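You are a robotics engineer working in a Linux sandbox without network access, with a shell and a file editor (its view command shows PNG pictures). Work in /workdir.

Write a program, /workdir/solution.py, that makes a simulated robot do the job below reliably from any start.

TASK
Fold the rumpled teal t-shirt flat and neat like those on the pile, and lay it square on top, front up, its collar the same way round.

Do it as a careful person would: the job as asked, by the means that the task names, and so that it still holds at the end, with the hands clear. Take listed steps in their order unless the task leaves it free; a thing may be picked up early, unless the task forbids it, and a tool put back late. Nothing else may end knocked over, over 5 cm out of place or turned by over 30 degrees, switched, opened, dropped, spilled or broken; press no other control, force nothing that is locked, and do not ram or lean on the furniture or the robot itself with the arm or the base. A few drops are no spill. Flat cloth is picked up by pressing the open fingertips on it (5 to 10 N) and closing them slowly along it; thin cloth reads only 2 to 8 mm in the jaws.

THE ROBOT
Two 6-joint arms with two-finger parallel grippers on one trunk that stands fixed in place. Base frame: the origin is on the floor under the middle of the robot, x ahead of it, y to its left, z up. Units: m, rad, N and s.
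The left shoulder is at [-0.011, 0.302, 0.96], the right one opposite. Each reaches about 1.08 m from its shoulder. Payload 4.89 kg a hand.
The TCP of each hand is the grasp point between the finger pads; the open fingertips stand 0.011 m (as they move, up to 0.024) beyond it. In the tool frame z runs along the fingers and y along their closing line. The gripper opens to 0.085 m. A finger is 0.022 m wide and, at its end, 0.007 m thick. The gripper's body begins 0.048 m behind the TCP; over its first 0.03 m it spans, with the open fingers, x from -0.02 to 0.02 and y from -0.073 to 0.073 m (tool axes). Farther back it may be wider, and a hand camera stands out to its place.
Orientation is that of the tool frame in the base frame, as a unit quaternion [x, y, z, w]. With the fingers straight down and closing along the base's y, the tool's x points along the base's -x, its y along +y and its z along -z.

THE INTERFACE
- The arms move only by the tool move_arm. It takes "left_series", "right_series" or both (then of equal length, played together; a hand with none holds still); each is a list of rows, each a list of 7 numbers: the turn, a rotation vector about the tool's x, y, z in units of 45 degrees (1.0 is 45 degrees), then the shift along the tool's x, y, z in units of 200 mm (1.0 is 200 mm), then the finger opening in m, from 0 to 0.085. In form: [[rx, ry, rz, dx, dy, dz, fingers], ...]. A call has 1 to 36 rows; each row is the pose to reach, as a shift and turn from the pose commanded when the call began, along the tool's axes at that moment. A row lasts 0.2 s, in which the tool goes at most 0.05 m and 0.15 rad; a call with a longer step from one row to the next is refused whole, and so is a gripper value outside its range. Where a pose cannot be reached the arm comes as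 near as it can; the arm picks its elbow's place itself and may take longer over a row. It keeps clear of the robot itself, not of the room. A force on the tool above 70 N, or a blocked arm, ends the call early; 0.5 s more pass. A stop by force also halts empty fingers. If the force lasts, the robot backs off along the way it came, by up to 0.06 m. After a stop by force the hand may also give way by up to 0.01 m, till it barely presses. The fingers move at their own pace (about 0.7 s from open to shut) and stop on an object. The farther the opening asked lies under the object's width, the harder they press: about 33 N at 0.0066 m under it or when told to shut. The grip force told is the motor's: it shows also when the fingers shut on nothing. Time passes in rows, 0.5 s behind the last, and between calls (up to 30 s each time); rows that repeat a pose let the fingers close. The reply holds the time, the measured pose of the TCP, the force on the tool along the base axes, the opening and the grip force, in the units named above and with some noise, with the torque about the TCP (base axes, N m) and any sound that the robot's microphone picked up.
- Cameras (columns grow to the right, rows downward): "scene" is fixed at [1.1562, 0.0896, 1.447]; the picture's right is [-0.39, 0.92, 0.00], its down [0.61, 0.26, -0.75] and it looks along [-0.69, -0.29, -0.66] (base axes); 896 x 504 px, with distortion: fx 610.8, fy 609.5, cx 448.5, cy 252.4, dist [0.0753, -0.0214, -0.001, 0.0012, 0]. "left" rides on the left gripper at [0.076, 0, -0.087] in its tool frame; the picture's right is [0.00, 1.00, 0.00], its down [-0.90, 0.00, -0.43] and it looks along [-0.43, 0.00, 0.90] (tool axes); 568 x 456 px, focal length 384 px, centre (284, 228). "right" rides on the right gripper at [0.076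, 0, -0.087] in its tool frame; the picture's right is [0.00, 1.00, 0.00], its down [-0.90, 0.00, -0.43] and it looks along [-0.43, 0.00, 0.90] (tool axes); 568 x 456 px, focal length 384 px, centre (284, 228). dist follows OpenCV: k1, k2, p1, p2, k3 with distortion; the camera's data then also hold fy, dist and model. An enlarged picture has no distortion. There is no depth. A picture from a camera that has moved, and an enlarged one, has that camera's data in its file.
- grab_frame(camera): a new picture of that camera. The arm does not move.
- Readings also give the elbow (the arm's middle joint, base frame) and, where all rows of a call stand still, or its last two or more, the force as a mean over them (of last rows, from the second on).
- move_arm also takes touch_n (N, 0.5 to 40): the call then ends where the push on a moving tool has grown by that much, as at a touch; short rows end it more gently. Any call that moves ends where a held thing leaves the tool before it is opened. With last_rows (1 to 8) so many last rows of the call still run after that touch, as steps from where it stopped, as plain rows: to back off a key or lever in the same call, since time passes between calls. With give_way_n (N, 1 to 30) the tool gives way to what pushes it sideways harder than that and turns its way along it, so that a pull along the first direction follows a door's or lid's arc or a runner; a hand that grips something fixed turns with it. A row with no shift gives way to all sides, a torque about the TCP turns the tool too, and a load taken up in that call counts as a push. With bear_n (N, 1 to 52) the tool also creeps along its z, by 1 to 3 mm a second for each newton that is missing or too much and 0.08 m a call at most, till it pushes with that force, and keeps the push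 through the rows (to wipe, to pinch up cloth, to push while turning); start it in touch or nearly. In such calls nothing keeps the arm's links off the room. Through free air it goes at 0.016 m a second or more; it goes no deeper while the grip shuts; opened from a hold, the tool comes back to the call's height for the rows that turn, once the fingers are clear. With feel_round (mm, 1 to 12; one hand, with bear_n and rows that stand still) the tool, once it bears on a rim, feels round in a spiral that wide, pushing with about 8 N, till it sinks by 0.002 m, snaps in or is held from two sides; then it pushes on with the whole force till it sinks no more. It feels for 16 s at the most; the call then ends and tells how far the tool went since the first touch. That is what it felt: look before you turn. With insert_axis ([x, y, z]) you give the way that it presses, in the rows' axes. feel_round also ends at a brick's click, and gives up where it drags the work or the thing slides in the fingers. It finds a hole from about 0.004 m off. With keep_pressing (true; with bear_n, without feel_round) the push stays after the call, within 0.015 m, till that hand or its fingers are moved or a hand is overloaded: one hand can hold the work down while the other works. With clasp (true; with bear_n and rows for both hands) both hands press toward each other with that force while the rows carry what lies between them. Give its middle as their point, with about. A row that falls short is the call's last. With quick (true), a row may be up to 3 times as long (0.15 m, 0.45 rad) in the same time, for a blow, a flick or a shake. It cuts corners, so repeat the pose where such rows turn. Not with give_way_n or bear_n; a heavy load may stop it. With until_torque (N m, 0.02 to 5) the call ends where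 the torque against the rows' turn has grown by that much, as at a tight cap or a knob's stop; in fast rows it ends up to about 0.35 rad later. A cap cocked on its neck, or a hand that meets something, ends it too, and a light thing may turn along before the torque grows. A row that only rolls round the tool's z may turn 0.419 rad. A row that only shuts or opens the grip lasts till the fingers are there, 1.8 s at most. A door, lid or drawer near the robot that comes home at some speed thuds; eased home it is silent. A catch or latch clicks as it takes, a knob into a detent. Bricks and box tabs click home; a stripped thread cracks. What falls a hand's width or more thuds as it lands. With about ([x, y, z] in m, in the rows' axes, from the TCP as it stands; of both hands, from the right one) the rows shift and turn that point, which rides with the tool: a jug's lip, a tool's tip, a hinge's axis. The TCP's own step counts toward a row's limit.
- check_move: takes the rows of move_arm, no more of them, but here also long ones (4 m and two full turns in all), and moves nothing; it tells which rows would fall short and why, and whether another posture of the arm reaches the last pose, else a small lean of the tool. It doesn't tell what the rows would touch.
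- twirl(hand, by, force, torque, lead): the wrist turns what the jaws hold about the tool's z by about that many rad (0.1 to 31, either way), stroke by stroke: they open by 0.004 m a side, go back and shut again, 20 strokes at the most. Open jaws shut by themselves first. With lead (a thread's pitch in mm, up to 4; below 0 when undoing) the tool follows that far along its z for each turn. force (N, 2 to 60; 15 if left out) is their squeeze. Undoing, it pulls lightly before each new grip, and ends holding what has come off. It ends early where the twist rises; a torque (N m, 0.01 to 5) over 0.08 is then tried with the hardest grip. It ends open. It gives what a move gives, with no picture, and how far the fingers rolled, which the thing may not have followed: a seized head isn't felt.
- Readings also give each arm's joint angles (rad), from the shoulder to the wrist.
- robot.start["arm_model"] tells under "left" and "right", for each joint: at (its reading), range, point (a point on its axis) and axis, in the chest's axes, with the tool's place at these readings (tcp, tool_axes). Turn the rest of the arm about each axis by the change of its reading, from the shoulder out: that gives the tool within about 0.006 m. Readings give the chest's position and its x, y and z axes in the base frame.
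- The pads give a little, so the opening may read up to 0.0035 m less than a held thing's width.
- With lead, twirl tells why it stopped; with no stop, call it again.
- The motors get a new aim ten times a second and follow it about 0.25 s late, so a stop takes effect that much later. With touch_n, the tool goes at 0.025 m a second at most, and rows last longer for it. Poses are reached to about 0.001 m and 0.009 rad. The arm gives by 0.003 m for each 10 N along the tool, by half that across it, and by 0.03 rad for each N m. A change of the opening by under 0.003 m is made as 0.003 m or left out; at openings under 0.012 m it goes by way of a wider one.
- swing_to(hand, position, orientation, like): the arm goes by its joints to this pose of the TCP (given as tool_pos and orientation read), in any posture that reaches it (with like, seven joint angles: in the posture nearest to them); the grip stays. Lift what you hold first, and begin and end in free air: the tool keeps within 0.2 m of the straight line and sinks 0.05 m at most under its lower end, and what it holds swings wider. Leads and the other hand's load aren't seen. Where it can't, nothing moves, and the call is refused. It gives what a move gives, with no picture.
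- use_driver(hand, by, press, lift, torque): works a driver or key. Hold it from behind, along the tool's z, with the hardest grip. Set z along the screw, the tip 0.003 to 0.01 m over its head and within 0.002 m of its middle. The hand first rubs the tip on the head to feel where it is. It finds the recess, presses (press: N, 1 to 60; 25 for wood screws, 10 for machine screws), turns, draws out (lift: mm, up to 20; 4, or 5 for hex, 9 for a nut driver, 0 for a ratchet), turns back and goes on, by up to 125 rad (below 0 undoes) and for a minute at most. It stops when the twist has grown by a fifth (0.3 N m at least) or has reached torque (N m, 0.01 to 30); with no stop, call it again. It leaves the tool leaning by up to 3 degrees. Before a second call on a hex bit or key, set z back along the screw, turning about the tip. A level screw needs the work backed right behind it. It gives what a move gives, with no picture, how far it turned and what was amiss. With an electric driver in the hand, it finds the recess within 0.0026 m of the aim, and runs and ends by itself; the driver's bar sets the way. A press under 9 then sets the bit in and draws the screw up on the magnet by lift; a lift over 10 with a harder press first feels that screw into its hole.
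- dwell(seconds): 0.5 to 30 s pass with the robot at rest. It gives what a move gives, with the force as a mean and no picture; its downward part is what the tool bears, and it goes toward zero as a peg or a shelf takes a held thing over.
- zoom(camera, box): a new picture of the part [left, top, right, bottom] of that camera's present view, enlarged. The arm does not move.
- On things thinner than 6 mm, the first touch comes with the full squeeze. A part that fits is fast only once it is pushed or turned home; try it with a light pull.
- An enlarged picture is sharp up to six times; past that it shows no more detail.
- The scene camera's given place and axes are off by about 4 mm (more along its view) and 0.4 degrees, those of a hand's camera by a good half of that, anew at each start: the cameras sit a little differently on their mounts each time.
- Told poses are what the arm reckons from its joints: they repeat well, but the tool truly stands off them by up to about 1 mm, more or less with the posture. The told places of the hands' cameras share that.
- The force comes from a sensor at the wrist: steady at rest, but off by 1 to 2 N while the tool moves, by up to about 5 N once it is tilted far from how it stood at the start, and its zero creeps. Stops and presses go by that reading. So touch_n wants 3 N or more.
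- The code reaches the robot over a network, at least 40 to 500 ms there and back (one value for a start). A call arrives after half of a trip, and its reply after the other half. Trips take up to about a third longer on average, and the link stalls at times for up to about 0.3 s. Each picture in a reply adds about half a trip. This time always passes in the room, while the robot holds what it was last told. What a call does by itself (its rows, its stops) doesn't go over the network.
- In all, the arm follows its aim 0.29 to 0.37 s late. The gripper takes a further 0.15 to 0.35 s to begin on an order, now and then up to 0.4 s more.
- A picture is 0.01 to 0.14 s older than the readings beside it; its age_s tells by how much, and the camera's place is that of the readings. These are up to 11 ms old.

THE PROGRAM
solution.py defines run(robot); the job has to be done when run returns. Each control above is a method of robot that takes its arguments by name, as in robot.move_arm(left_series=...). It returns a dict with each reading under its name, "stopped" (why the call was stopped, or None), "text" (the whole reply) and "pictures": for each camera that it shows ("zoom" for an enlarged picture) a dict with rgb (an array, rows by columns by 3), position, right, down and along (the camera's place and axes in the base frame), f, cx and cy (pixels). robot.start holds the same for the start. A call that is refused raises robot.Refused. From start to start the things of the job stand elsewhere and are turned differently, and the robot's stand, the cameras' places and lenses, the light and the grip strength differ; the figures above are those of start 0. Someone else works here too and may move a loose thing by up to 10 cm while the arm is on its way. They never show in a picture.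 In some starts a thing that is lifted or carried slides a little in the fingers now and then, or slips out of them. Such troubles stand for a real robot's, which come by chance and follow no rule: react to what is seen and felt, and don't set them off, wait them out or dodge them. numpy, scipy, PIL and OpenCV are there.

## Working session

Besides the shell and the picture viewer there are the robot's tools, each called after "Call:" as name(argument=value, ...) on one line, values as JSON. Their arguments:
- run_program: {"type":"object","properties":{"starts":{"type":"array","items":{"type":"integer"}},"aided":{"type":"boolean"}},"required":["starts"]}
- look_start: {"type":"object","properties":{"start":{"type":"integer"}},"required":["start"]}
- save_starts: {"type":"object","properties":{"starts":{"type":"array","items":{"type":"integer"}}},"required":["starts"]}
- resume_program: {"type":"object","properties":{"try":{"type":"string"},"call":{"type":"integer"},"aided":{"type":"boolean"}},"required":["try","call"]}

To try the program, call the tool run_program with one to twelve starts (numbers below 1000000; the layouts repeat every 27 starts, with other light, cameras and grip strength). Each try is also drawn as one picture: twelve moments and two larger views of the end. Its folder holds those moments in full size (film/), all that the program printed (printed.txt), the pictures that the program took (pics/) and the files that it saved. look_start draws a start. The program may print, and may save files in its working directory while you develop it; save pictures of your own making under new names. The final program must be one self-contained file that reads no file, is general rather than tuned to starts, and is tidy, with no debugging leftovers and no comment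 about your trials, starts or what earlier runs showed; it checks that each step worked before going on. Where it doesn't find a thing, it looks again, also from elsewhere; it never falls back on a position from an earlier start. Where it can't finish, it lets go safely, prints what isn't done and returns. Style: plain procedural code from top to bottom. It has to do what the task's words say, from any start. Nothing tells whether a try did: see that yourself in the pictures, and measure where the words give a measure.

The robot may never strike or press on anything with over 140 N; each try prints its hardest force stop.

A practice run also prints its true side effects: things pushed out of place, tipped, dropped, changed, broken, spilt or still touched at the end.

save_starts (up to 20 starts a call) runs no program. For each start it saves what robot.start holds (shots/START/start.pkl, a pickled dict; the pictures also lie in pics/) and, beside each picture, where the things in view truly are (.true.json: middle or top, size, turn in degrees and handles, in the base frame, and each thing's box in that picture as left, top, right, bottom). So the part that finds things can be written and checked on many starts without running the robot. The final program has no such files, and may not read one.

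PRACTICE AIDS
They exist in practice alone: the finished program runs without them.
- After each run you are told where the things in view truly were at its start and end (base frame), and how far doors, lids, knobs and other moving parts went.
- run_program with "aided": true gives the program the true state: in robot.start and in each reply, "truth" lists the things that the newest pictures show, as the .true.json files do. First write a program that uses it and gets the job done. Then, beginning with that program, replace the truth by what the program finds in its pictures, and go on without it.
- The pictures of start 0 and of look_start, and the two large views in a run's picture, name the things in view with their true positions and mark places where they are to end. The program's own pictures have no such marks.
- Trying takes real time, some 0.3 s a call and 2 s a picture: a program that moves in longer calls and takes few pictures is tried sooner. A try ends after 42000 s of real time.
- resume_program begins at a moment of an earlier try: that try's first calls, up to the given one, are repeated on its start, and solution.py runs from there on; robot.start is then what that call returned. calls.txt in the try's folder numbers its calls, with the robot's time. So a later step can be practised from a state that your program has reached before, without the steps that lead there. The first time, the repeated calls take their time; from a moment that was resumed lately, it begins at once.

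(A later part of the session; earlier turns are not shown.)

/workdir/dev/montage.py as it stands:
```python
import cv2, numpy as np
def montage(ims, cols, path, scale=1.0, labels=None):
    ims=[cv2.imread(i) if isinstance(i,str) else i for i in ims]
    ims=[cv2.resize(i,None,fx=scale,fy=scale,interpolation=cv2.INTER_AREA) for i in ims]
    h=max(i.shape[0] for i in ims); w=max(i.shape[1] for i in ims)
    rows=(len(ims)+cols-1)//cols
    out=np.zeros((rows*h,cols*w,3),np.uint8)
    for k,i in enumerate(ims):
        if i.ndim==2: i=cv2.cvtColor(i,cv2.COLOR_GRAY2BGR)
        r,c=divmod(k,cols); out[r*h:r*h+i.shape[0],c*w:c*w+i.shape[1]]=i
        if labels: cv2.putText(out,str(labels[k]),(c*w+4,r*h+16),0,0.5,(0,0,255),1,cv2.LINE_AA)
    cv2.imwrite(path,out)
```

View /workdir/runs/004_start3/film.png

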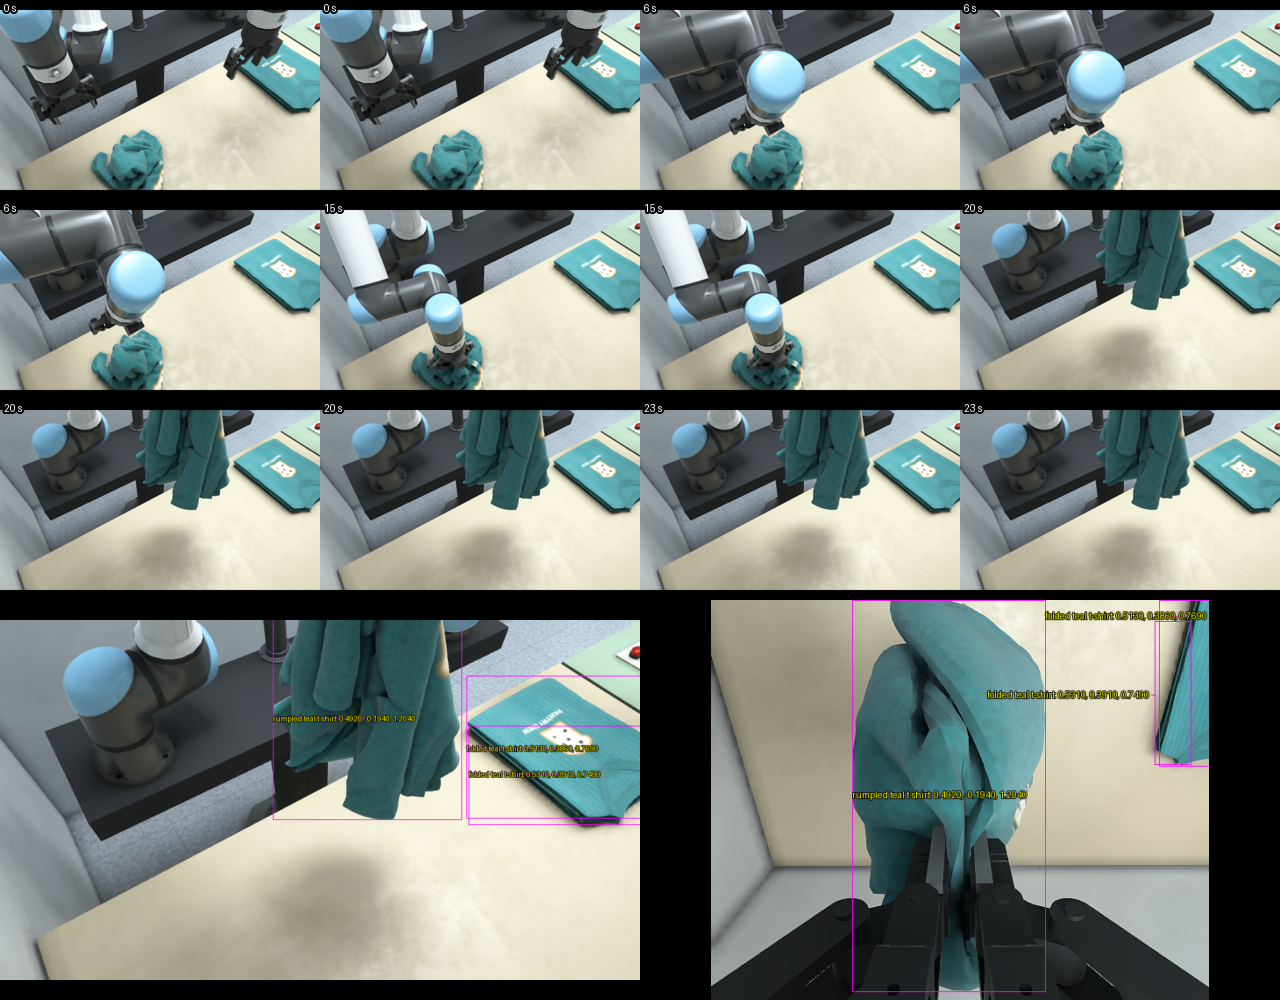

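```bash
cd /workdir && python3 -c "
import sys; sys.path.insert(0,'dev')
from montage import *
montage(['runs/004_start3/pics/'+n+'.png' for n in ['003_right','002_left','006_right','007_zoom','013_left','016_left']],3,'view/a.png',1)
"; ps aux | head -20
```

```text
USER       PID %CPU %MEM    VSZ   RSS TTY      STAT START   TIME COMMAND
root         1  0.2  0.3  65668 13424 ?        S<Ll 08:08   0:02 /process_api --firecracker-init --addr 0.0.0.0:2024 --max-ws-buffer-size 32768 --block-local-connections --log-vsock-port 5002 --control-vsock-port 5001 --listen-vsock-port 2024 --tcp-readiness-only --auth-required
root         2  0.0  0.0      0     0 ?        S    08:08   0:00 [kthreadd]
root         3  0.0  0.0      0     0 ?        S    08:08   0:00 [pool_workqueue_release]
root         4  0.0  0.0      0     0 ?        I<   08:08   0:00 [kworker/R-rcu_gp]
root         5  0.0  0.0      0     0 ?        I<   08:08   0:00 [kworker/R-sync_wq]
root         6  0.0  0.0      0     0 ?        I<   08:08   0:00 [kworker/R-kvfree_rcu_reclaim]
root         7  0.0  0.0      0     0 ?        I<   08:08   0:00 [kworker/R-slub_flushwq]
root         8  0.0  0.0      0     0 ?        I<   08:08   0:00 [kworker/R-netns]
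root        10  0.0  0.0      0     0 ?        I<   08:08   0:00 [kworker/0:0H-kblockd]
root        11  0.0  0.0      0     0 ?        I    08:08   0:00 [kworker/0:1-cgroup_pidlist_destroy]
root        12  0.0  0.0      0     0 ?        I    08:08   0:00 [kworker/u8:0-ext4-rsv-conversion]
root        13  0.0  0.0      0     0 ?        I<   08:08   0:00 [kworker/R-mm_percpu_wq]
root        14  0.0  0.0      0     0 ?        S    08:08   0:00 [ksoftirqd/0]
root        15  0.0  0.0      0     0 ?        I    08:08   0:00 [rcu_preempt]
root        16  0.0  0.0      0     0 ?        S    08:08   0:00 [rcu_exp_par_gp_kthread_worker/0]
root        17  0.0  0.0      0     0 ?        S    08:08   0:00 [rcu_exp_gp_kthread_worker]
root        18  0.0  0.0      0     0 ?        S    08:08   0:00 [migration/0]
root        19  0.0  0.0      0     0 ?        I<   08:08   0:00 [kworker/R-vmap_drain]
root        20  0.0  0.0      0     0 ?        I<   08:08   0:00 [kworker/R-vmap_drain_helpers]
```

View /workdir/view/a.png

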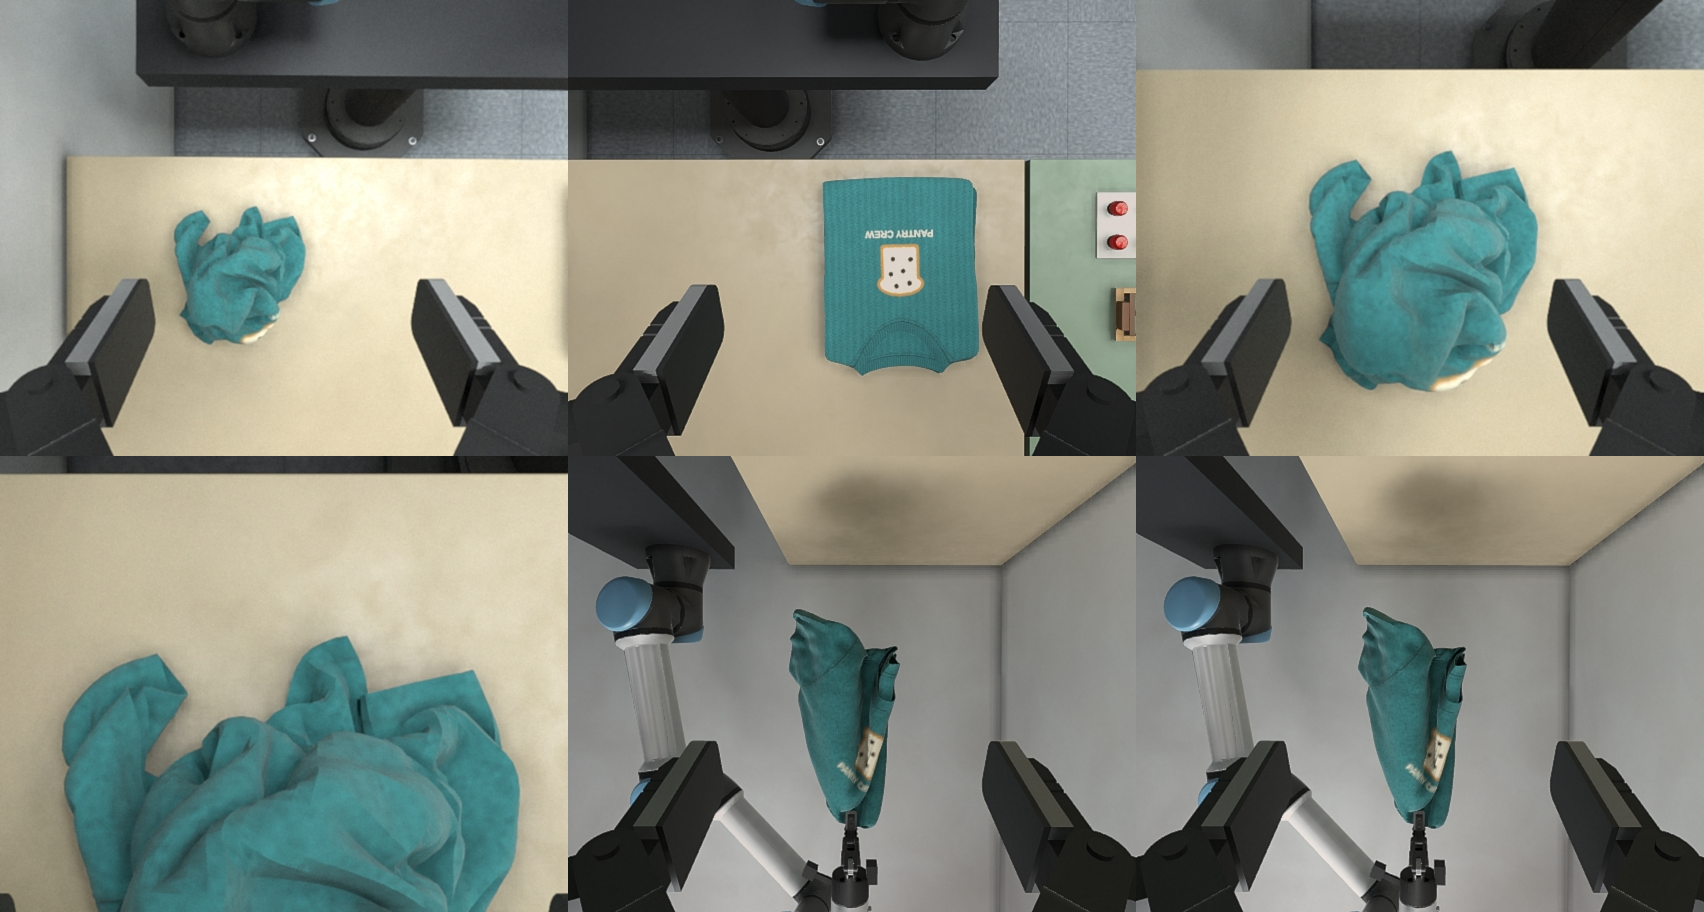

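Call:
run_program(starts=[0,1,2,4,5,6,7,8,9,10,11,12], aided=true)

```text
start 0: the program ran to its end; ended at 4 s after 3 calls; force stops 0; side effects: none; picture: runs/005_start0/film.png
truly, at the start (base frame, m): rumpled teal t-shirt middle [0.845, -0.211, 0.783], its own corners (two of the hem, then the upper outer ends) [[0.723, -0.163, 0.745], [0.872, -0.208, 0.747], [0.72, -0.288, 0.742], [0.789, -0.126, 0.741]], the middle of its top edge [0.964, -0.29, 0.746], 14% lying open
truly, at the end (base frame, m): rumpled teal t-shirt middle [0.845, -0.211, 0.783], its own corners (two of the hem, then the upper outer ends) [[0.723, -0.163, 0.745], [0.872, -0.208, 0.747], [0.72, -0.288, 0.742], [0.789, -0.126, 0.741]], the middle of its top edge [0.964, -0.29, 0.746], 14% lying open
T0 1798964743.8713913
  move 10 rows; real 2.8 clock 2.9 stopped None [] ('left', [0.4994, 0.3601, 1.3797], [-0.1, 0.8, -0.2], 0.0851) ('right', [0.4995, -0.2495, 1.3802], [1.0, 0.7, 0.3], 0.0851)
  snap left real 1.0 [{'name': 'rumpled teal t-shirt', 'centre': [0.845, -0.211, 0.783], 'corners': [[0.735, -0.31, 0.743], [0.95, -0.306, 0.742], [0.953, -0.18, 0.785], [0.75, -0.095, 0.75]], 'top_z': 0.905, 'own_corners': [[0.723, -0.163, 0.745], [0.872, -0.208, 0.747], [0.72, -0.288, 0.742], [0.789, -0.126, 0.741]], 'lies_open': 0.14, 'neck': [0.964, -0.29, 0.746]}]
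  snap right real 1.0 [{'name': 'rumpled teal t-shirt', 'centre': [0.845, -0.211, 0.783], 'corners': [[0.735, -0.31, 0.743], [0.95, -0.306, 0.742], [0.953, -0.18, 0.785], [0.75, -0.095, 0.75]], 'top_z': 0.905, 'own_corners': [[0.723, -0.163, 0.745], [0.872, -0.208, 0.747], [0.72, -0.288, 0.742], [0.789, -0.126, 0.741]], 'lies_open': 0.14, 'neck': [0.964, -0.29, 0.746]}]
T1 1798964748.714924

start 1: the program ran to its end; ended at 4 s after 3 calls; force stops 0; side effects: none; picture: runs/005_start1/film.png
truly, at the start (base frame, m): rumpled teal t-shirt middle [0.752, -0.239, 0.783], its own corners (two of the hem, then the upper outer ends) [[0.622, -0.264, 0.745], [0.773, -0.222, 0.747], [0.687, -0.371, 0.742], [0.658, -0.197, 0.741]], the middle of its top edge [0.894, -0.242, 0.746], 14% lying open
truly, at the end (base frame, m): rumpled teal t-shirt middle [0.752, -0.239, 0.783], its own corners (two of the hem, then the upper outer ends) [[0.622, -0.264, 0.745], [0.773, -0.222, 0.747], [0.687, -0.371, 0.742], [0.658, -0.197, 0.741]], the middle of its top edge [0.894, -0.242, 0.746], 14% lying open
T0 1798964745.8970706
  move 11 rows; real 2.8 clock 3.0 stopped None [] ('left', [0.4992, 0.3597, 1.3801], [-0.6, 0.3, -0.6], 0.0853) ('right', [0.4994, -0.2495, 1.3804], [1.3, 0.6, -0.5], 0.0853)
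  snap left real 1.0 [{'name': 'rumpled teal t-shirt', 'centre': [0.752, -0.239, 0.783], 'corners': [[0.609, -0.192, 0.75], [0.712, -0.382, 0.743], [0.891, -0.262, 0.742], [0.825, -0.155, 0.785]], 'top_z': 0.905, 'own_corners': [[0.622, -0.264, 0.745], [0.773, -0.222, 0.747], [0.687, -0.371, 0.742], [0.658, -0.197, 0.741]], 'lies_open': 0.14, 'neck': [0.894, -0.242, 0.746]}]
  snap right real 0.8 [{'name': 'rumpled teal t-shirt', 'centre': [0.752, -0.239, 0.783], 'corners': [[0.609, -0.192, 0.75], [0.712, -0.382, 0.743], [0.891, -0.262, 0.742], [0.825, -0.155, 0.785]], 'top_z': 0.905, 'own_corners': [[0.622, -0.264, 0.745], [0.773, -0.222, 0.747], [0.687, -0.371, 0.742], [0.658, -0.197, 0.741]], 'lies_open': 0.14, 'neck': [0.894, -0.242, 0.746]}]
T1 1798964750.5361295

start 2: the program ran to its end; ended at 5 s after 3 calls; force stops 0; side effects: none; picture: runs/005_start2/film.png
truly, at the start (base frame, m): rumpled teal t-shirt middle [0.654, -0.162, 0.783], its own corners (two of the hem, then the upper outer ends) [[0.523, -0.179, 0.745], [0.676, -0.146, 0.747], [0.582, -0.289, 0.742], [0.563, -0.115, 0.741]], the middle of its top edge [0.796, -0.173, 0.746], 14% lying open
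truly, at the end (base frame, m): rumpled teal t-shirt middle [0.654, -0.162, 0.783], its own corners (two of the hem, then the upper outer ends) [[0.523, -0.179, 0.745], [0.676, -0.146, 0.747], [0.582, -0.289, 0.742], [0.563, -0.115, 0.741]], the middle of its top edge [0.796, -0.173, 0.746], 14% lying open
T0 1798964720.643404
  move 11 rows; real 3.1 clock 3.9 stopped None [] ('left', [0.4996, 0.3592, 1.3808], [0.2, -0.1, 0.6], 0.0851) ('right', [0.4998, -0.2507, 1.38], [-0.6, -0.7, -0.7], 0.0851)
  snap left real 0.9 [{'name': 'rumpled teal t-shirt', 'centre': [0.654, -0.162, 0.783], 'corners': [[0.514, -0.107, 0.75], [0.606, -0.302, 0.743], [0.792, -0.193, 0.742], [0.733, -0.082, 0.785]], 'top_z': 0.905, 'own_corners': [[0.523, -0.179, 0.745], [0.676, -0.146, 0.747], [0.582, -0.289, 0.742], [0.563, -0.115, 0.741]], 'lies_open': 0.14, 'neck': [0.796, -0.173, 0.746]}]
  snap right real 0.8 [{'name': 'rumpled teal t-shirt', 'centre': [0.654, -0.162, 0.783], 'corners': [[0.514, -0.107, 0.75], [0.606, -0.302, 0.743], [0.792, -0.193, 0.742], [0.733, -0.082, 0.785]], 'top_z': 0.905, 'own_corners': [[0.523, -0.179, 0.745], [0.676, -0.146, 0.747], [0.582, -0.289, 0.742], [0.563, -0.115, 0.741]], 'lies_open': 0.14, 'neck': [0.796, -0.173, 0.746]}]
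T1 1798964725.4429615

start 4: the program ran to its end; ended at 3 s after 3 calls; force stops 0; side effects: none; picture: runs/005_start4/film.png
truly, at the start (base frame, m): rumpled teal t-shirt middle [0.655, -0.273, 0.783], its own corners (two of the hem, then the upper outer ends) [[0.524, -0.257, 0.745], [0.681, -0.264, 0.747], [0.553, -0.379, 0.742], [0.579, -0.204, 0.741]], the middle of its top edge [0.79, -0.32, 0.746], 14% lying open
truly, at the end (base frame, m): rumpled teal t-shirt middle [0.655, -0.273, 0.783], its own corners (two of the hem, then the upper outer ends) [[0.524, -0.257, 0.745], [0.681, -0.264, 0.747], [0.553, -0.379, 0.742], [0.579, -0.204, 0.741]], the middle of its top edge [0.79, -0.32, 0.746], 14% lying open
T0 1798964717.9769995
  move 10 rows; real 2.3 clock 2.7 stopped None [] ('left', [0.4989, 0.3603, 1.3805], [0.3, 0.5, 0.0], 0.0851) ('right', [0.5, -0.2497, 1.3804], [-1.1, 0.3, 0.9], 0.0851)
  snap left real 0.8 [{'name': 'rumpled teal t-shirt', 'centre': [0.655, -0.273, 0.783], 'corners': [[0.534, -0.184, 0.75], [0.572, -0.396, 0.743], [0.78, -0.339, 0.742], [0.751, -0.216, 0.785]], 'top_z': 0.905, 'own_corners': [[0.524, -0.257, 0.745], [0.681, -0.264, 0.747], [0.553, -0.379, 0.742], [0.579, -0.204, 0.741]], 'lies_open': 0.14, 'neck': [0.79, -0.32, 0.746]}]
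  snap right real 0.7 [{'name': 'rumpled teal t-shirt', 'centre': [0.655, -0.273, 0.783], 'corners': [[0.534, -0.184, 0.75], [0.572, -0.396, 0.743], [0.78, -0.339, 0.742], [0.751, -0.216, 0.785]], 'top_z': 0.905, 'own_corners': [[0.524, -0.257, 0.745], [0.681, -0.264, 0.747], [0.553, -0.379, 0.742], [0.579, -0.204, 0.741]], 'lies_open': 0.14, 'neck': [0.79, -0.32, 0.746]}]
T1 1798964721.8432224

start 5: the program ran to its end; ended at 4 s after 3 calls; force stops 0; side effects: none; picture: runs/005_start5/film.png
truly, at the start (base frame, m): rumpled teal t-shirt middle [0.82, -0.2, 0.783], its own corners (two of the hem, then the upper outer ends) [[0.688, -0.201, 0.745], [0.844, -0.186, 0.747], [0.733, -0.318, 0.742], [0.735, -0.142, 0.741]], the middle of its top edge [0.959, -0.227, 0.746], 14% lying open
truly, at the end (base frame, m): rumpled teal t-shirt middle [0.82, -0.2, 0.783], its own corners (two of the hem, then the upper outer ends) [[0.688, -0.201, 0.745], [0.844, -0.186, 0.747], [0.733, -0.318, 0.742], [0.735, -0.142, 0.741]], the middle of its top edge [0.959, -0.227, 0.746], 14% lying open
T0 1798964720.7405505
  move 11 rows; real 2.7 clock 3.2 stopped None [] ('left', [0.4991, 0.3602, 1.3805], [-0.9, 0.8, 0.2], 0.0852) ('right', [0.4998, -0.2502, 1.3801], [-0.1, -1.0, -0.3], 0.0852)
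  snap left real 1.0 [{'name': 'rumpled teal t-shirt', 'centre': [0.82, -0.2, 0.783], 'corners': [[0.687, -0.128, 0.75], [0.755, -0.333, 0.743], [0.953, -0.247, 0.742], [0.907, -0.129, 0.785]], 'top_z': 0.905, 'own_corners': [[0.688, -0.201, 0.745], [0.844, -0.186, 0.747], [0.733, -0.318, 0.742], [0.735, -0.142, 0.741]], 'lies_open': 0.14, 'neck': [0.959, -0.227, 0.746]}]
  snap right real 0.7 [{'name': 'rumpled teal t-shirt', 'centre': [0.82, -0.2, 0.783], 'corners': [[0.687, -0.128, 0.75], [0.755, -0.333, 0.743], [0.953, -0.247, 0.742], [0.907, -0.129, 0.785]], 'top_z': 0.905, 'own_corners': [[0.688, -0.201, 0.745], [0.844, -0.186, 0.747], [0.733, -0.318, 0.742], [0.735, -0.142, 0.741]], 'lies_open': 0.14, 'neck': [0.959, -0.227, 0.746]}]
T1 1798964725.1657188

start 6: the program ran to its end; ended at 4 s after 3 calls; force stops 0; side effects: none; picture: runs/005_start6/film.png
truly, at the start (base frame, m): rumpled teal t-shirt middle [0.776, -0.24, 0.783], its own corners (two of the hem, then the upper outer ends) [[0.644, -0.253, 0.745], [0.798, -0.225, 0.747], [0.699, -0.365, 0.742], [0.686, -0.19, 0.741]], the middle of its top edge [0.917, -0.256, 0.746], 14% lying open
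truly, at the end (base frame, m): rumpled teal t-shirt middle [0.776, -0.24, 0.783], its own corners (two of the hem, then the upper outer ends) [[0.644, -0.253, 0.745], [0.798, -0.225, 0.747], [0.699, -0.365, 0.742], [0.686, -0.19, 0.741]], the middle of its top edge [0.917, -0.256, 0.746], 14% lying open
T0 1798964745.6117928
  move 11 rows; real 3.0 clock 3.2 stopped None [] ('left', [0.4992, 0.36, 1.38], [0.1, -0.6, -1.1], 0.0851) ('right', [0.4996, -0.2493, 1.38], [1.2, -1.1, 1.1], 0.0851)
  snap left real 0.9 [{'name': 'rumpled teal t-shirt', 'centre': [0.776, -0.24, 0.783], 'corners': [[0.638, -0.18, 0.75], [0.722, -0.378, 0.743], [0.912, -0.277, 0.742], [0.857, -0.163, 0.785]], 'top_z': 0.905, 'own_corners': [[0.644, -0.253, 0.745], [0.798, -0.225, 0.747], [0.699, -0.365, 0.742], [0.686, -0.19, 0.741]], 'lies_open': 0.14, 'neck': [0.917, -0.256, 0.746]}]
  snap right real 0.7 [{'name': 'rumpled teal t-shirt', 'centre': [0.776, -0.24, 0.783], 'corners': [[0.638, -0.18, 0.75], [0.722, -0.378, 0.743], [0.912, -0.277, 0.742], [0.857, -0.163, 0.785]], 'top_z': 0.905, 'own_corners': [[0.644, -0.253, 0.745], [0.798, -0.225, 0.747], [0.699, -0.365, 0.742], [0.686, -0.19, 0.741]], 'lies_open': 0.14, 'neck': [0.917, -0.256, 0.746]}]
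T1 1798964750.2348464

start 7: the program ran to its end; ended at 4 s after 3 calls; force stops 0; side effects: none; picture: runs/005_start7/film.png
truly, at the start (base frame, m): rumpled teal t-shirt middle [0.403, -0.271, 0.783], its own corners (two of the hem, then the upper outer ends) [[0.284, -0.215, 0.745], [0.43, -0.27, 0.747], [0.273, -0.34, 0.742], [0.352, -0.183, 0.741]], the middle of its top edge [0.516, -0.357, 0.746], 14% lying open
truly, at the end (base frame, m): rumpled teal t-shirt middle [0.403, -0.271, 0.783], its own corners (two of the hem, then the upper outer ends) [[0.284, -0.215, 0.745], [0.43, -0.27, 0.747], [0.273, -0.34, 0.742], [0.352, -0.183, 0.741]], the middle of its top edge [0.516, -0.357, 0.746], 14% lying open
T0 1798964719.3009756
  move 12 rows; real 2.9 clock 3.3 stopped None [] ('left', [0.4993, 0.3601, 1.3794], [0.9, 0.1, -0.6], 0.0851) ('right', [0.5001, -0.2497, 1.3802], [0.7, 0.0, -0.6], 0.0851)
  snap left real 0.8 [{'name': 'rumpled teal t-shirt', 'centre': [0.403, -0.271, 0.783], 'corners': [[0.287, -0.363, 0.743], [0.502, -0.373, 0.742], [0.512, -0.247, 0.785], [0.315, -0.15, 0.75]], 'top_z': 0.905, 'own_corners': [[0.284, -0.215, 0.745], [0.43, -0.27, 0.747], [0.273, -0.34, 0.742], [0.352, -0.183, 0.741]], 'lies_open': 0.14, 'neck': [0.516, -0.357, 0.746]}]
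  snap right real 0.7 [{'name': 'rumpled teal t-shirt', 'centre': [0.403, -0.271, 0.783], 'corners': [[0.287, -0.363, 0.743], [0.502, -0.373, 0.742], [0.512, -0.247, 0.785], [0.315, -0.15, 0.75]], 'top_z': 0.905, 'own_corners': [[0.284, -0.215, 0.745], [0.43, -0.27, 0.747], [0.273, -0.34, 0.742], [0.352, -0.183, 0.741]], 'lies_open': 0.14, 'neck': [0.516, -0.357, 0.746]}]
T1 1798964723.646291

start 8: the program ran to its end; ended at 3 s after 3 calls; force stops 0; side effects: none; picture: runs/005_start8/film.png
truly, at the start (base frame, m): rumpled teal t-shirt middle [0.813, -0.177, 0.783], its own corners (two of the hem, then the upper outer ends) [[0.684, -0.149, 0.745], [0.84, -0.169, 0.747], [0.702, -0.272, 0.742], [0.744, -0.101, 0.741]], the middle of its top edge [0.943, -0.235, 0.746], 14% lying open
truly, at the end (base frame, m): rumpled teal t-shirt middle [0.813, -0.177, 0.783], its own corners (two of the hem, then the upper outer ends) [[0.684, -0.149, 0.745], [0.84, -0.169, 0.747], [0.702, -0.272, 0.742], [0.744, -0.101, 0.741]], the middle of its top edge [0.943, -0.235, 0.746], 14% lying open
T0 1798964719.0234644
  move 9 rows; real 2.2 clock 2.6 stopped None [] ('left', [0.5005, 0.3598, 1.3793], [0.7, 0.3, 0.7], 0.0853) ('right', [0.5005, -0.2501, 1.3804], [-0.1, -0.7, -0.2], 0.0853)
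  snap left real 0.8 [{'name': 'rumpled teal t-shirt', 'centre': [0.813, -0.177, 0.783], 'corners': [[0.7, -0.077, 0.75], [0.72, -0.292, 0.743], [0.932, -0.253, 0.742], [0.914, -0.128, 0.785]], 'top_z': 0.905, 'own_corners': [[0.684, -0.149, 0.745], [0.84, -0.169, 0.747], [0.702, -0.272, 0.742], [0.744, -0.101, 0.741]], 'lies_open': 0.14, 'neck': [0.943, -0.235, 0.746]}]
  snap right real 0.6 [{'name': 'rumpled teal t-shirt', 'centre': [0.813, -0.177, 0.783], 'corners': [[0.7, -0.077, 0.75], [0.72, -0.292, 0.743], [0.932, -0.253, 0.742], [0.914, -0.128, 0.785]], 'top_z': 0.905, 'own_corners': [[0.684, -0.149, 0.745], [0.84, -0.169, 0.747], [0.702, -0.272, 0.742], [0.744, -0.101, 0.741]], 'lies_open': 0.14, 'neck': [0.943, -0.235, 0.746]}]
T1 1798964722.6490214

start 9: the program ran to its end; ended at 4 s after 3 calls; force stops 0; side effects: none; picture: runs/005_start9/film.png
truly, at the start (base frame, m): rumpled teal t-shirt middle [0.541, -0.276, 0.783], its own corners (two of the hem, then the upper outer ends) [[0.414, -0.24, 0.745], [0.568, -0.271, 0.747], [0.424, -0.365, 0.742], [0.477, -0.197, 0.741]], the middle of its top edge [0.667, -0.343, 0.746], 14% lying open
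truly, at the end (base frame, m): rumpled teal t-shirt middle [0.541, -0.276, 0.783], its own corners (two of the hem, then the upper outer ends) [[0.414, -0.24, 0.745], [0.568, -0.271, 0.747], [0.424, -0.365, 0.742], [0.477, -0.197, 0.741]], the middle of its top edge [0.667, -0.343, 0.746], 14% lying open
T0 1798964743.9780936
  move 11 rows; real 2.8 clock 3.0 stopped None [] ('left', [0.4989, 0.3601, 1.3798], [0.0, 0.9, -0.6], 0.0851) ('right', [0.4992, -0.2501, 1.3807], [-1.0, 0.4, -0.2], 0.0851)
  snap left real 1.0 [{'name': 'rumpled teal t-shirt', 'centre': [0.541, -0.276, 0.783], 'corners': [[0.435, -0.17, 0.75], [0.44, -0.385, 0.743], [0.655, -0.361, 0.742], [0.645, -0.235, 0.785]], 'top_z': 0.906, 'own_corners': [[0.414, -0.24, 0.745], [0.568, -0.271, 0.747], [0.424, -0.365, 0.742], [0.477, -0.197, 0.741]], 'lies_open': 0.14, 'neck': [0.667, -0.343, 0.746]}]
  snap right real 0.9 [{'name': 'rumpled teal t-shirt', 'centre': [0.541, -0.276, 0.783], 'corners': [[0.435, -0.17, 0.75], [0.44, -0.385, 0.743], [0.655, -0.361, 0.742], [0.645, -0.235, 0.785]], 'top_z': 0.906, 'own_corners': [[0.414, -0.24, 0.745], [0.568, -0.271, 0.747], [0.424, -0.365, 0.742], [0.477, -0.197, 0.741]], 'lies_open': 0.14, 'neck': [0.667, -0.343, 0.746]}]
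T1 1798964748.7623138

start 10: the program ran to its end; ended at 4 s after 3 calls; force stops 0; side effects: none; picture: runs/005_start10/film.png
truly, at the start (base frame, m): rumpled teal t-shirt middle [0.716, -0.304, 0.783], its own corners (two of the hem, then the upper outer ends) [[0.584, -0.313, 0.745], [0.739, -0.289, 0.747], [0.636, -0.427, 0.742], [0.628, -0.251, 0.741]], the middle of its top edge [0.857, -0.324, 0.746], 14% lying open
truly, at the end (base frame, m): rumpled teal t-shirt middle [0.716, -0.304, 0.783], its own corners (two of the hem, then the upper outer ends) [[0.584, -0.313, 0.745], [0.739, -0.289, 0.747], [0.636, -0.427, 0.742], [0.628, -0.251, 0.741]], the middle of its top edge [0.857, -0.324, 0.746], 14% lying open
T0 1798964747.4815106
  move 10 rows; real 2.8 clock 2.9 stopped None [] ('left', [0.4997, 0.3605, 1.3792], [-0.3, 0.3, -0.3], 0.0851) ('right', [0.5002, -0.2493, 1.3802], [-0.3, -0.2, -0.3], 0.0851)
  snap left real 1.1 [{'name': 'rumpled teal t-shirt', 'centre': [0.716, -0.304, 0.783], 'corners': [[0.58, -0.24, 0.75], [0.659, -0.441, 0.743], [0.852, -0.344, 0.742], [0.8, -0.229, 0.785]], 'top_z': 0.905, 'own_corners': [[0.584, -0.313, 0.745], [0.739, -0.289, 0.747], [0.636, -0.427, 0.742], [0.628, -0.251, 0.741]], 'lies_open': 0.14, 'neck': [0.857, -0.324, 0.746]}]
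  snap right real 0.9 [{'name': 'rumpled teal t-shirt', 'centre': [0.716, -0.304, 0.783], 'corners': [[0.58, -0.24, 0.75], [0.659, -0.441, 0.743], [0.852, -0.344, 0.742], [0.8, -0.229, 0.785]], 'top_z': 0.905, 'own_corners': [[0.584, -0.313, 0.745], [0.739, -0.289, 0.747], [0.636, -0.427, 0.742], [0.628, -0.251, 0.741]], 'lies_open': 0.14, 'neck': [0.857, -0.324, 0.746]}]
T1 1798964752.269682

start 11: the program ran to its end; ended at 3 s after 3 calls; force stops 0; side effects: none; picture: runs/005_start11/film.png
truly, at the start (base frame, m): rumpled teal t-shirt middle [0.589, -0.329, 0.783], its own corners (two of the hem, then the upper outer ends) [[0.459, -0.307, 0.745], [0.615, -0.32, 0.747], [0.482, -0.43, 0.742], [0.515, -0.257, 0.741]], the middle of its top edge [0.721, -0.381, 0.746], 14% lying open
truly, at the end (base frame, m): rumpled teal t-shirt middle [0.589, -0.329, 0.783], its own corners (two of the hem, then the upper outer ends) [[0.459, -0.307, 0.745], [0.615, -0.32, 0.747], [0.482, -0.43, 0.742], [0.515, -0.257, 0.741]], the middle of its top edge [0.721, -0.381, 0.746], 14% lying open
T0 1798964744.186583
  move 12 rows; real 3.0 clock 3.1 stopped None [] ('left', [0.4991, 0.3593, 1.3801], [2.1, -0.7, -1.1], 0.0851) ('right', [0.4998, -0.2502, 1.3801], [-0.5, 0.2, 0.1], 0.0851)
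  snap left real 0.8 [{'name': 'rumpled teal t-shirt', 'centre': [0.589, -0.329, 0.783], 'corners': [[0.471, -0.235, 0.75], [0.501, -0.449, 0.743], [0.711, -0.4, 0.742], [0.687, -0.276, 0.785]], 'top_z': 0.905, 'own_corners': [[0.459, -0.307, 0.745], [0.615, -0.32, 0.747], [0.482, -0.43, 0.742], [0.515, -0.257, 0.741]], 'lies_open': 0.14, 'neck': [0.721, -0.381, 0.746]}]
  snap right real 0.6 [{'name': 'rumpled teal t-shirt', 'centre': [0.589, -0.329, 0.783], 'corners': [[0.471, -0.235, 0.75], [0.501, -0.449, 0.743], [0.711, -0.4, 0.742], [0.687, -0.276, 0.785]], 'top_z': 0.905, 'own_corners': [[0.459, -0.307, 0.745], [0.615, -0.32, 0.747], [0.482, -0.43, 0.742], [0.515, -0.257, 0.741]], 'lies_open': 0.14, 'neck': [0.721, -0.381, 0.746]}]
T1 1798964748.6054497

start 12: the program ran to its end; ended at 5 s after 3 calls; force stops 0; side effects: none; picture: runs/005_start12/film.png
truly, at the start (base frame, m): rumpled teal t-shirt middle [0.454, -0.183, 0.783], its own corners (two of the hem, then the upper outer ends) [[0.322, -0.197, 0.745], [0.476, -0.168, 0.747], [0.378, -0.309, 0.742], [0.364, -0.133, 0.741]], the middle of its top edge [0.595, -0.199, 0.746], 14% lying open
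truly, at the end (base frame, m): rumpled teal t-shirt middle [0.454, -0.183, 0.783], its own corners (two of the hem, then the upper outer ends) [[0.322, -0.197, 0.745], [0.476, -0.168, 0.747], [0.378, -0.309, 0.742], [0.364, -0.133, 0.741]], the middle of its top edge [0.595, -0.199, 0.746], 14% lying open
T0 1798964718.8170485
  move 13 rows; real 3.6 clock 4.2 stopped None [] ('left', [0.5001, 0.3585, 1.3803], [0.0, -0.1, 0.1], 0.0851) ('right', [0.4998, -0.2503, 1.3806], [1.1, 0.3, 0.9], 0.0851)
  snap left real 1.1 [{'name': 'rumpled teal t-shirt', 'centre': [0.454, -0.183, 0.783], 'corners': [[0.315, -0.124, 0.75], [0.401, -0.322, 0.743], [0.591, -0.219, 0.742], [0.535, -0.106, 0.785]], 'top_z': 0.905, 'own_corners': [[0.322, -0.197, 0.745], [0.476, -0.168, 0.747], [0.378, -0.309, 0.742], [0.364, -0.133, 0.741]], 'lies_open': 0.14, 'neck': [0.595, -0.199, 0.746]}]
  snap right real 1.1 [{'name': 'rumpled teal t-shirt', 'centre': [0.454, -0.183, 0.783], 'corners': [[0.315, -0.124, 0.75], [0.401, -0.322, 0.743], [0.591, -0.219, 0.742], [0.535, -0.106, 0.785]], 'top_z': 0.905, 'own_corners': [[0.322, -0.197, 0.745], [0.476, -0.168, 0.747], [0.378, -0.309, 0.742], [0.364, -0.133, 0.741]], 'lies_open': 0.14, 'neck': [0.595, -0.199, 0.746]}]
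T1 1798964724.5684643
```

```bash
cd /workdir; head -20 /tmp/load.txt | paste - - ; cat > dev/pics.py <<'E'
import json, cv2, numpy as np, glob, os
def load(path):
    path=path.replace('.png','').replace('.json','')
    c=json.load(open(path+'.json'))
    c={k:(np.array(v) if isinstance(v,list) else v) for k,v in c.items()}
    c['rgb']=cv2.imread(path+'.png')[:,:,::-1].copy()
    return c
def proj(c,P):
    d=P-c['position']; z=d@c['along']
    return np.stack([c['cx']+c['f']*(d@c['right'])/z, c['cy']+c['f']*(d@c['down'])/z],-1), z
def top(c,z=0.74,res=0.004,x=(0,1.5),y=(-1,1)):
    X,Y=np.meshgrid(np.arange(*x,res),np.arange(*y,res),indexing='ij')
    uv,d=proj(c,np.stack([X,Y,np.full_like(X,z)],-1))
    uv=uv.astype(np.float32)-0.5; uv[d<0.01]=-10
    return cv2.remap(c['rgb'],uv[...,0],uv[...,1],cv2.INTER_LINEAR)
E
python3 -c "
import sys; sys.path.insert(0,'dev')
from montage import *; from pics import *
S=[0,1,2,4,5,6,7,8,9,10,11,12]; ims=[]
for s in S:
    l=load(sorted(glob.glob(f'runs/005_start{s}/pics/*left.png'))[-1]); r=load(sorted(glob.glob(f'runs/005_start{s}/pics/*right.png'))[-1])
    a=top(l); b=top(r); a[:,:260]=b[:,:260]; a=a[:,:,::-1].copy()
    for sy in (-.42,.42):
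        for rr in (.92,1.07): cv2.circle(a,(int((sy+1)/.004),15),int(rr/.004),(0,0,255) if sy<0 else (255,0,0),1)
    for x in np.arange(0,1.5,.1):
        for y in np.arange(-1,1,.1): cv2.circle(a,(round((y+1)/.004),round(x/.004)),1 if round(x*10)%5 or round(y*10)%5 else 3,(255,0,255),-1)
    ims.append(a)
montage(ims,4,'view/a.png',1,S)
"
```

```text
08:24:53	0.00 0.00 0.00 2/130 1332
08:25:03	0.00 0.00 0.00 2/127 1341
08:25:13	0.00 0.00 0.00 2/127 1344
08:25:23	0.00 0.00 0.00 2/142 1395
08:25:33	0.00 0.00 0.00 2/127 1470
08:25:43	0.00 0.00 0.00 4/138 1496
08:25:53	0.07 0.02 0.00 1/136 1527
08:26:03	0.06 0.02 0.00 2/129 1601
```

View /workdir/view/a.png

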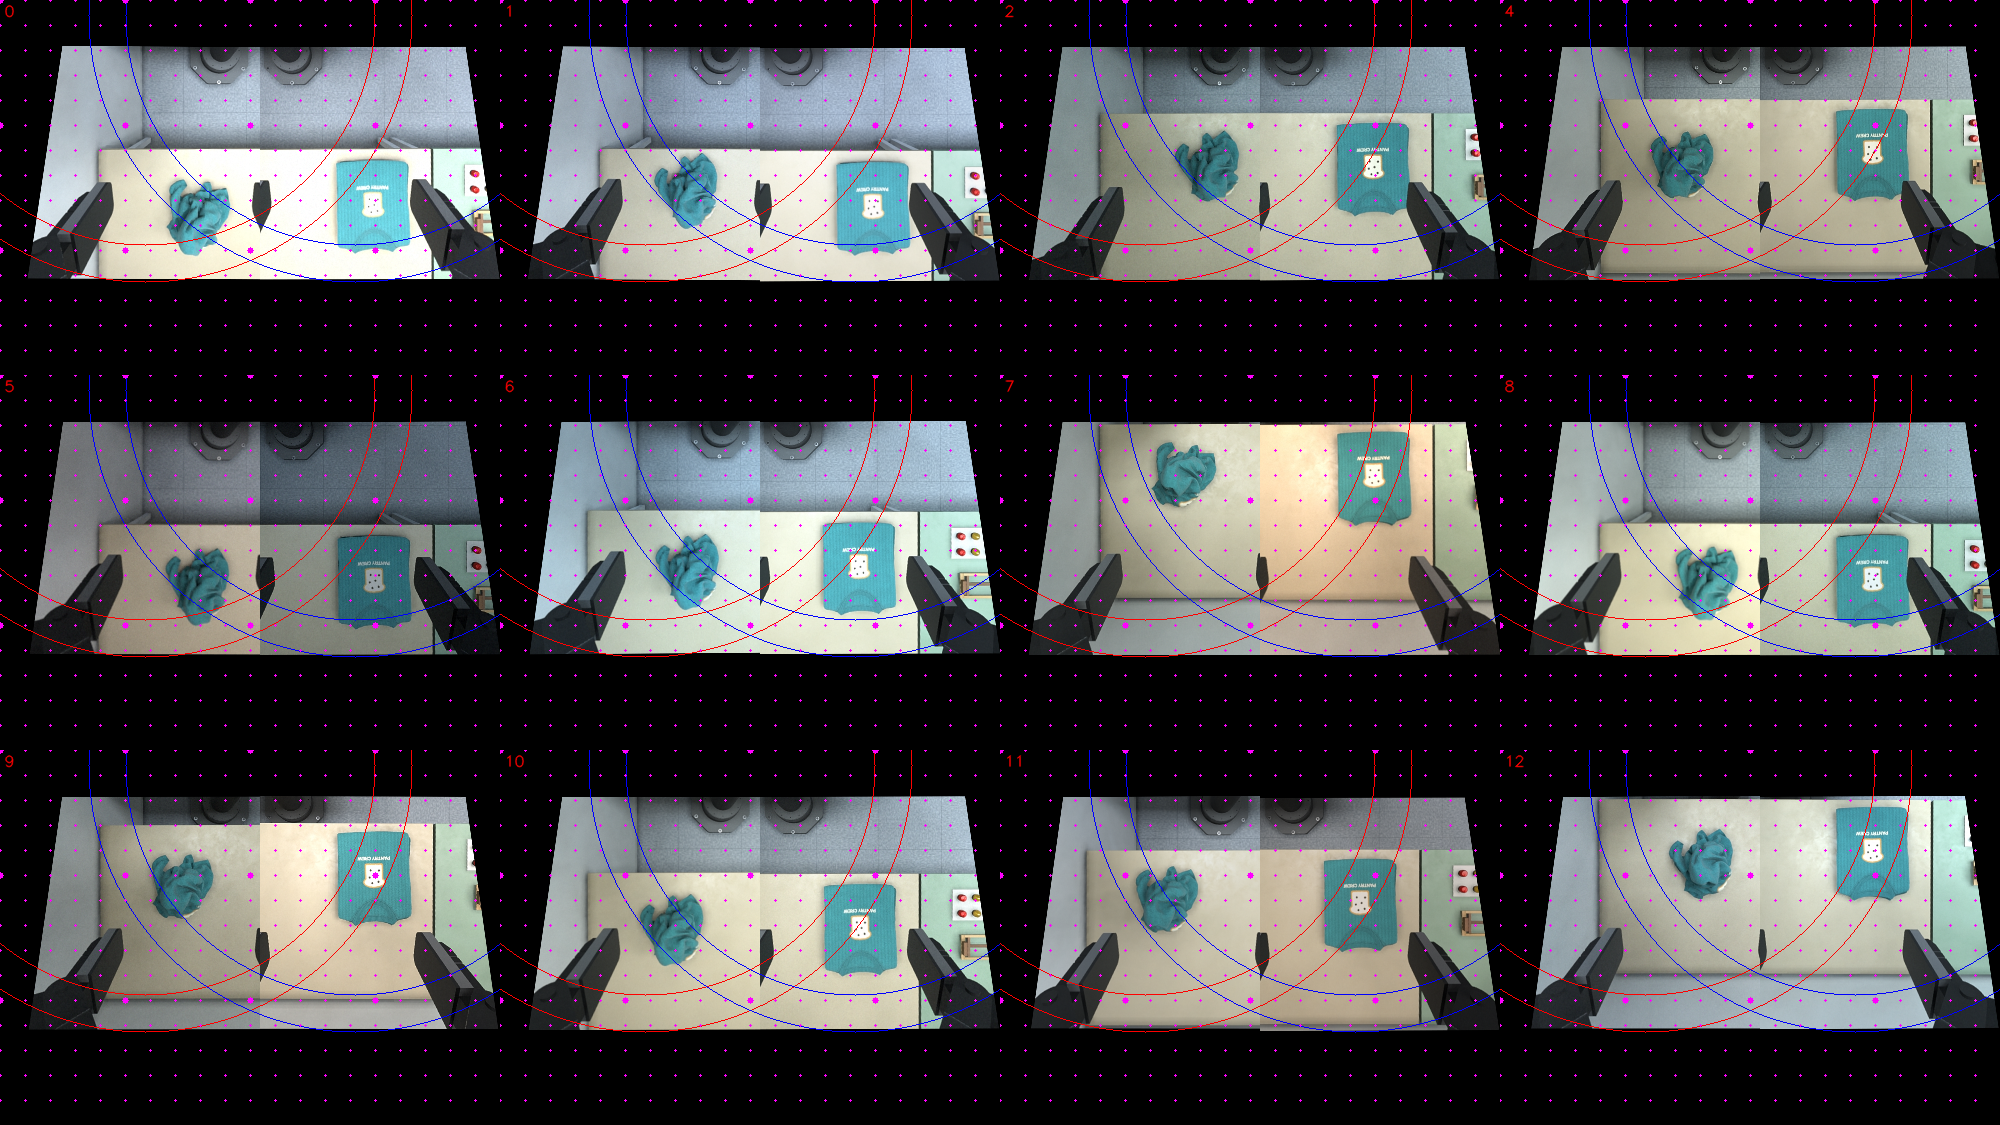

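```bash
cd /workdir && cat > dev/base.py <<'E'
import time, os, pickle
import numpy as np
import cv2
from scipy.spatial.transform import Rotation as Rot
np.set_printoptions(precision=3, suppress=True, linewidth=200)
S = {'grip': {'left': 0.085, 'right': 0.085}, 'r': {}}
DOWN = np.diag([-1.0, 1.0, -1.0])
SIDE = {'left': 1, 'right': -1}
UP = np.array([0, 0, 1.0])
T0 = time.time()

def log(*a):
    with open('log.txt', 'a') as f:
        print('[%5.0f %6.1f]' % (time.time() - T0, S['r'].get('clock', 0)), *a, file=f)

def note(r):
    S['r'].update(r)
    return r

def pose(hand):
    r = S['r']
    return np.array(r[hand + '_tool_pos']), Rot.from_quat(r[hand + '_orientation']).as_matrix()

def turn(yaw=0.0, tilt=0.0, toward=0.0):
    ax = np.array([np.sin(toward), -np.cos(toward), 0.0])
    return Rot.from_rotvec(ax * tilt).as_matrix() @ Rot.from_euler('z', yaw).as_matrix() @ DOWN

def play(robot, paths, **kw):
    n = len(next(iter(paths.values())))
    for a in range(0, n, 36):
        args = {}
        for hand, path in paths.items():
            p0, R0 = pose(hand)
            rows = []
            for p, R, g in path[a:a + 36]:
                rows.append([*(Rot.from_matrix(R0.T @ R).as_rotvec() / (np.pi / 4)), *(R0.T @ (p - p0) / 0.2), g])
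                S['grip'][hand] = g
            args[hand + '_series'] = [[float(v) for v in row] for row in rows]
        r = note(robot.move_arm(**args, **kw))
        log('move', len(rows), kw or '', r['stopped'] or '', *[f"{h[0]} {np.array(r[h + '_tool_pos'])} off {np.linalg.norm(paths[h][a:a+36][-1][0]-r[h + '_tool_pos']):.3f} F{r[h + '_force']} w{r[h + '_gripper_width']} g{r[h + '_gripper_force']}" for h in paths],
            [l for l in r['text'].split('\n') if not l.startswith(('left_', 'right_', 'chest', 'clock'))] or '')
        if r['stopped']:
            break
    return r

def go(robot, *stops, step=0.047, spin=0.14, hold=0, **opts):
    if opts.get('quick') and step == 0.047:
        step, spin = 0.12, 0.4
    hands = [h for h in SIDE if any(h in s for s in stops)]
    now = {h: (*pose(h), S['grip'][h]) for h in hands}
    paths = {h: [] for h in hands}
    for stop in stops:
        new = {h: tuple(b if a is None else np.asarray(a, float) for a, b in zip(stop.get(h, (None,) * 3), now[h])) for h in hands}
        w = {h: Rot.from_matrix(now[h][1].T @ new[h][1]).as_rotvec() for h in hands}
        n = int(np.ceil(max(1, *[max(np.linalg.norm(new[h][0] - now[h][0]) / stop.get('step', step), np.linalg.norm(w[h]) / spin) for h in hands])))
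        for h in hands:
            paths[h] += [(now[h][0] + (new[h][0] - now[h][0]) * t, now[h][1] @ Rot.from_rotvec(w[h] * t).as_matrix(), float(new[h][2])) for t in np.arange(1, n + 1) / n]
        now = new
    for h in hands:
        paths[h] += paths[h][-1:] * hold
    return play(robot, paths, **opts)

def shirt_truth(r):
    for t in r.get('truth') or []:
        if 'own_corners' in t:
            return t

def snap(robot, cam):
    r = robot.grab_frame(camera=cam)
    t = shirt_truth(r)
    log('snap', cam, *([t['own_corners'], t['neck'], t['lies_open'], t['top_z']] if t else []))
    if t: S['truth'] = t
    return r['pictures'][cam]
E
cat dev/base.py > solution.py; cat >> solution.py <<'E'

def tip(t, k, inset=0.02):
    p = np.array(t['own_corners'][k]); c = np.array(t['centre'])
    d = (c - p)[:2]; a = np.arctan2(d[1], d[0]) - (0.7 if k == 2 else 0)
    return p[:2] + inset * np.array([np.cos(a), np.sin(a)]), a

def pinch(robot, hand, xy, yaw, mode):
    R = turn(yaw)
    go(robot, {hand: ([*xy, 0.96], R, 0.05)}, {hand: ([*xy, 0.80], R, 0.05)}, {hand: ([*xy, 0.775], R, 0.05)}, quick=True)
    if mode == 0:
        go(robot, {hand: ([*xy, 0.75], R, None)}, touch_n=4)
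        p = pose(hand)[0]
        play(robot, {hand: [(p, R, g) for g in np.linspace(0.045, 0, 7)]}, bear_n=7)
    elif mode == 1:
        go(robot, {hand: ([*xy, 0.762], R, None)})
        play(robot, {hand: [(np.array([*xy, z]), R, g) for g, z in zip(np.linspace(0.04, 0, 5), np.linspace(0.762, 0.764, 5))]})
    else:
        go(robot, {hand: ([*xy, 0.763], R, None)})
        go(robot, {hand: (None, None, 0.0)})

def run(robot):
    note(robot.start)
    v = {3: 0, 9: 1, 13: 2, 11: 3, 15: 4, 16: 5}[int(os.getcwd().split('start')[-1])]
    t = shirt_truth(robot.start)
    look = turn(0, -0.3, 0)
    if v < 3:
        kr, kl = [(2, 0), (0, 3), (2, 3)][v]
        if v == 1:
            go(robot, {'right': ([0.42, -0.45, 1.1], None, None)})
        xy, a = tip(t, kr); pinch(robot, 'right', xy, a, v)
        go(robot, {'right': ([*xy, 0.80], None, None)}, {'right': ([xy[0], xy[1] - 0.08, 0.82], None, None)})
        xy, a = tip(t, kl); pinch(robot, 'left', xy, a, v)
        go(robot, {'left': ([*xy, 0.82], None, None)}, {'left': ([0.5, 0.05, 1.3], turn(0, 0.6, -np.pi / 2), None), 'right': ([0.5, -0.25, 1.3], turn(0, 0.3, np.pi / 2), None)})
        snap(robot, 'scene')
        d = 0.24 if v < 2 else 0.36
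        go(robot, {'left': ([0.5, d, 1.45], None, None), 'right': ([0.5, -d, 1.45], None, None)})
        snap(robot, 'scene')
        r = go(robot, {'left': ([0.5, d + 0.15, 1.45], None, None), 'right': ([0.5, -d - 0.05, 1.45], None, None)}, touch_n=4)
        snap(robot, 'scene'); snap(robot, 'left')
        w = pose('left')[0][1] - pose('right')[0][1] - 0.01
        yl, yr = -0.42 + w, -0.42
        at = lambda x, z, g=None: {'left': ([x, yl, z], turn(), g), 'right': ([x, yr, z], turn(), g)}
        go(robot, at(0.3, 1.42), at(0.6, 1.0), at(0.85, 0.79))
        go(robot, at(0.85, 0.79, 0.06))
        go(robot, at(0.85, 0.9, 0.085), {'left': ([0.55, 0.2, 1.35], look, None), 'right': ([0.55, -0.2, 1.35], look, None)}, quick=True)
        snap(robot, 'right'); snap(robot, 'left')
    else:
        xy, a = tip(t, [0, 2, 3][v - 3]); pinch(robot, 'right', xy, a, v - 3)
        side = turn(-np.pi / 2, 1.13, -np.pi / 2)
        go(robot, {'right': ([*xy, 0.9], None, None)}, {'right': ([0.55, -0.2, 1.72], turn(0, 1.4, 0.2), None), 'left': ([0.55, 0.5, 1.2], side, None)}, hold=4)
        snap(robot, 'left'); snap(robot, 'scene')
        go(robot, {'left': ([0.3, 0.3, 1.1], turn(-1.1, 1.13, -1.1), None)}, quick=True)
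        snap(robot, 'left')
        go(robot, {'left': ([0.75, 0.3, 1.1], turn(-1.9, 1.13, -1.9), None)}, quick=True)
        snap(robot, 'left')
E
```

```text
(no output)
```

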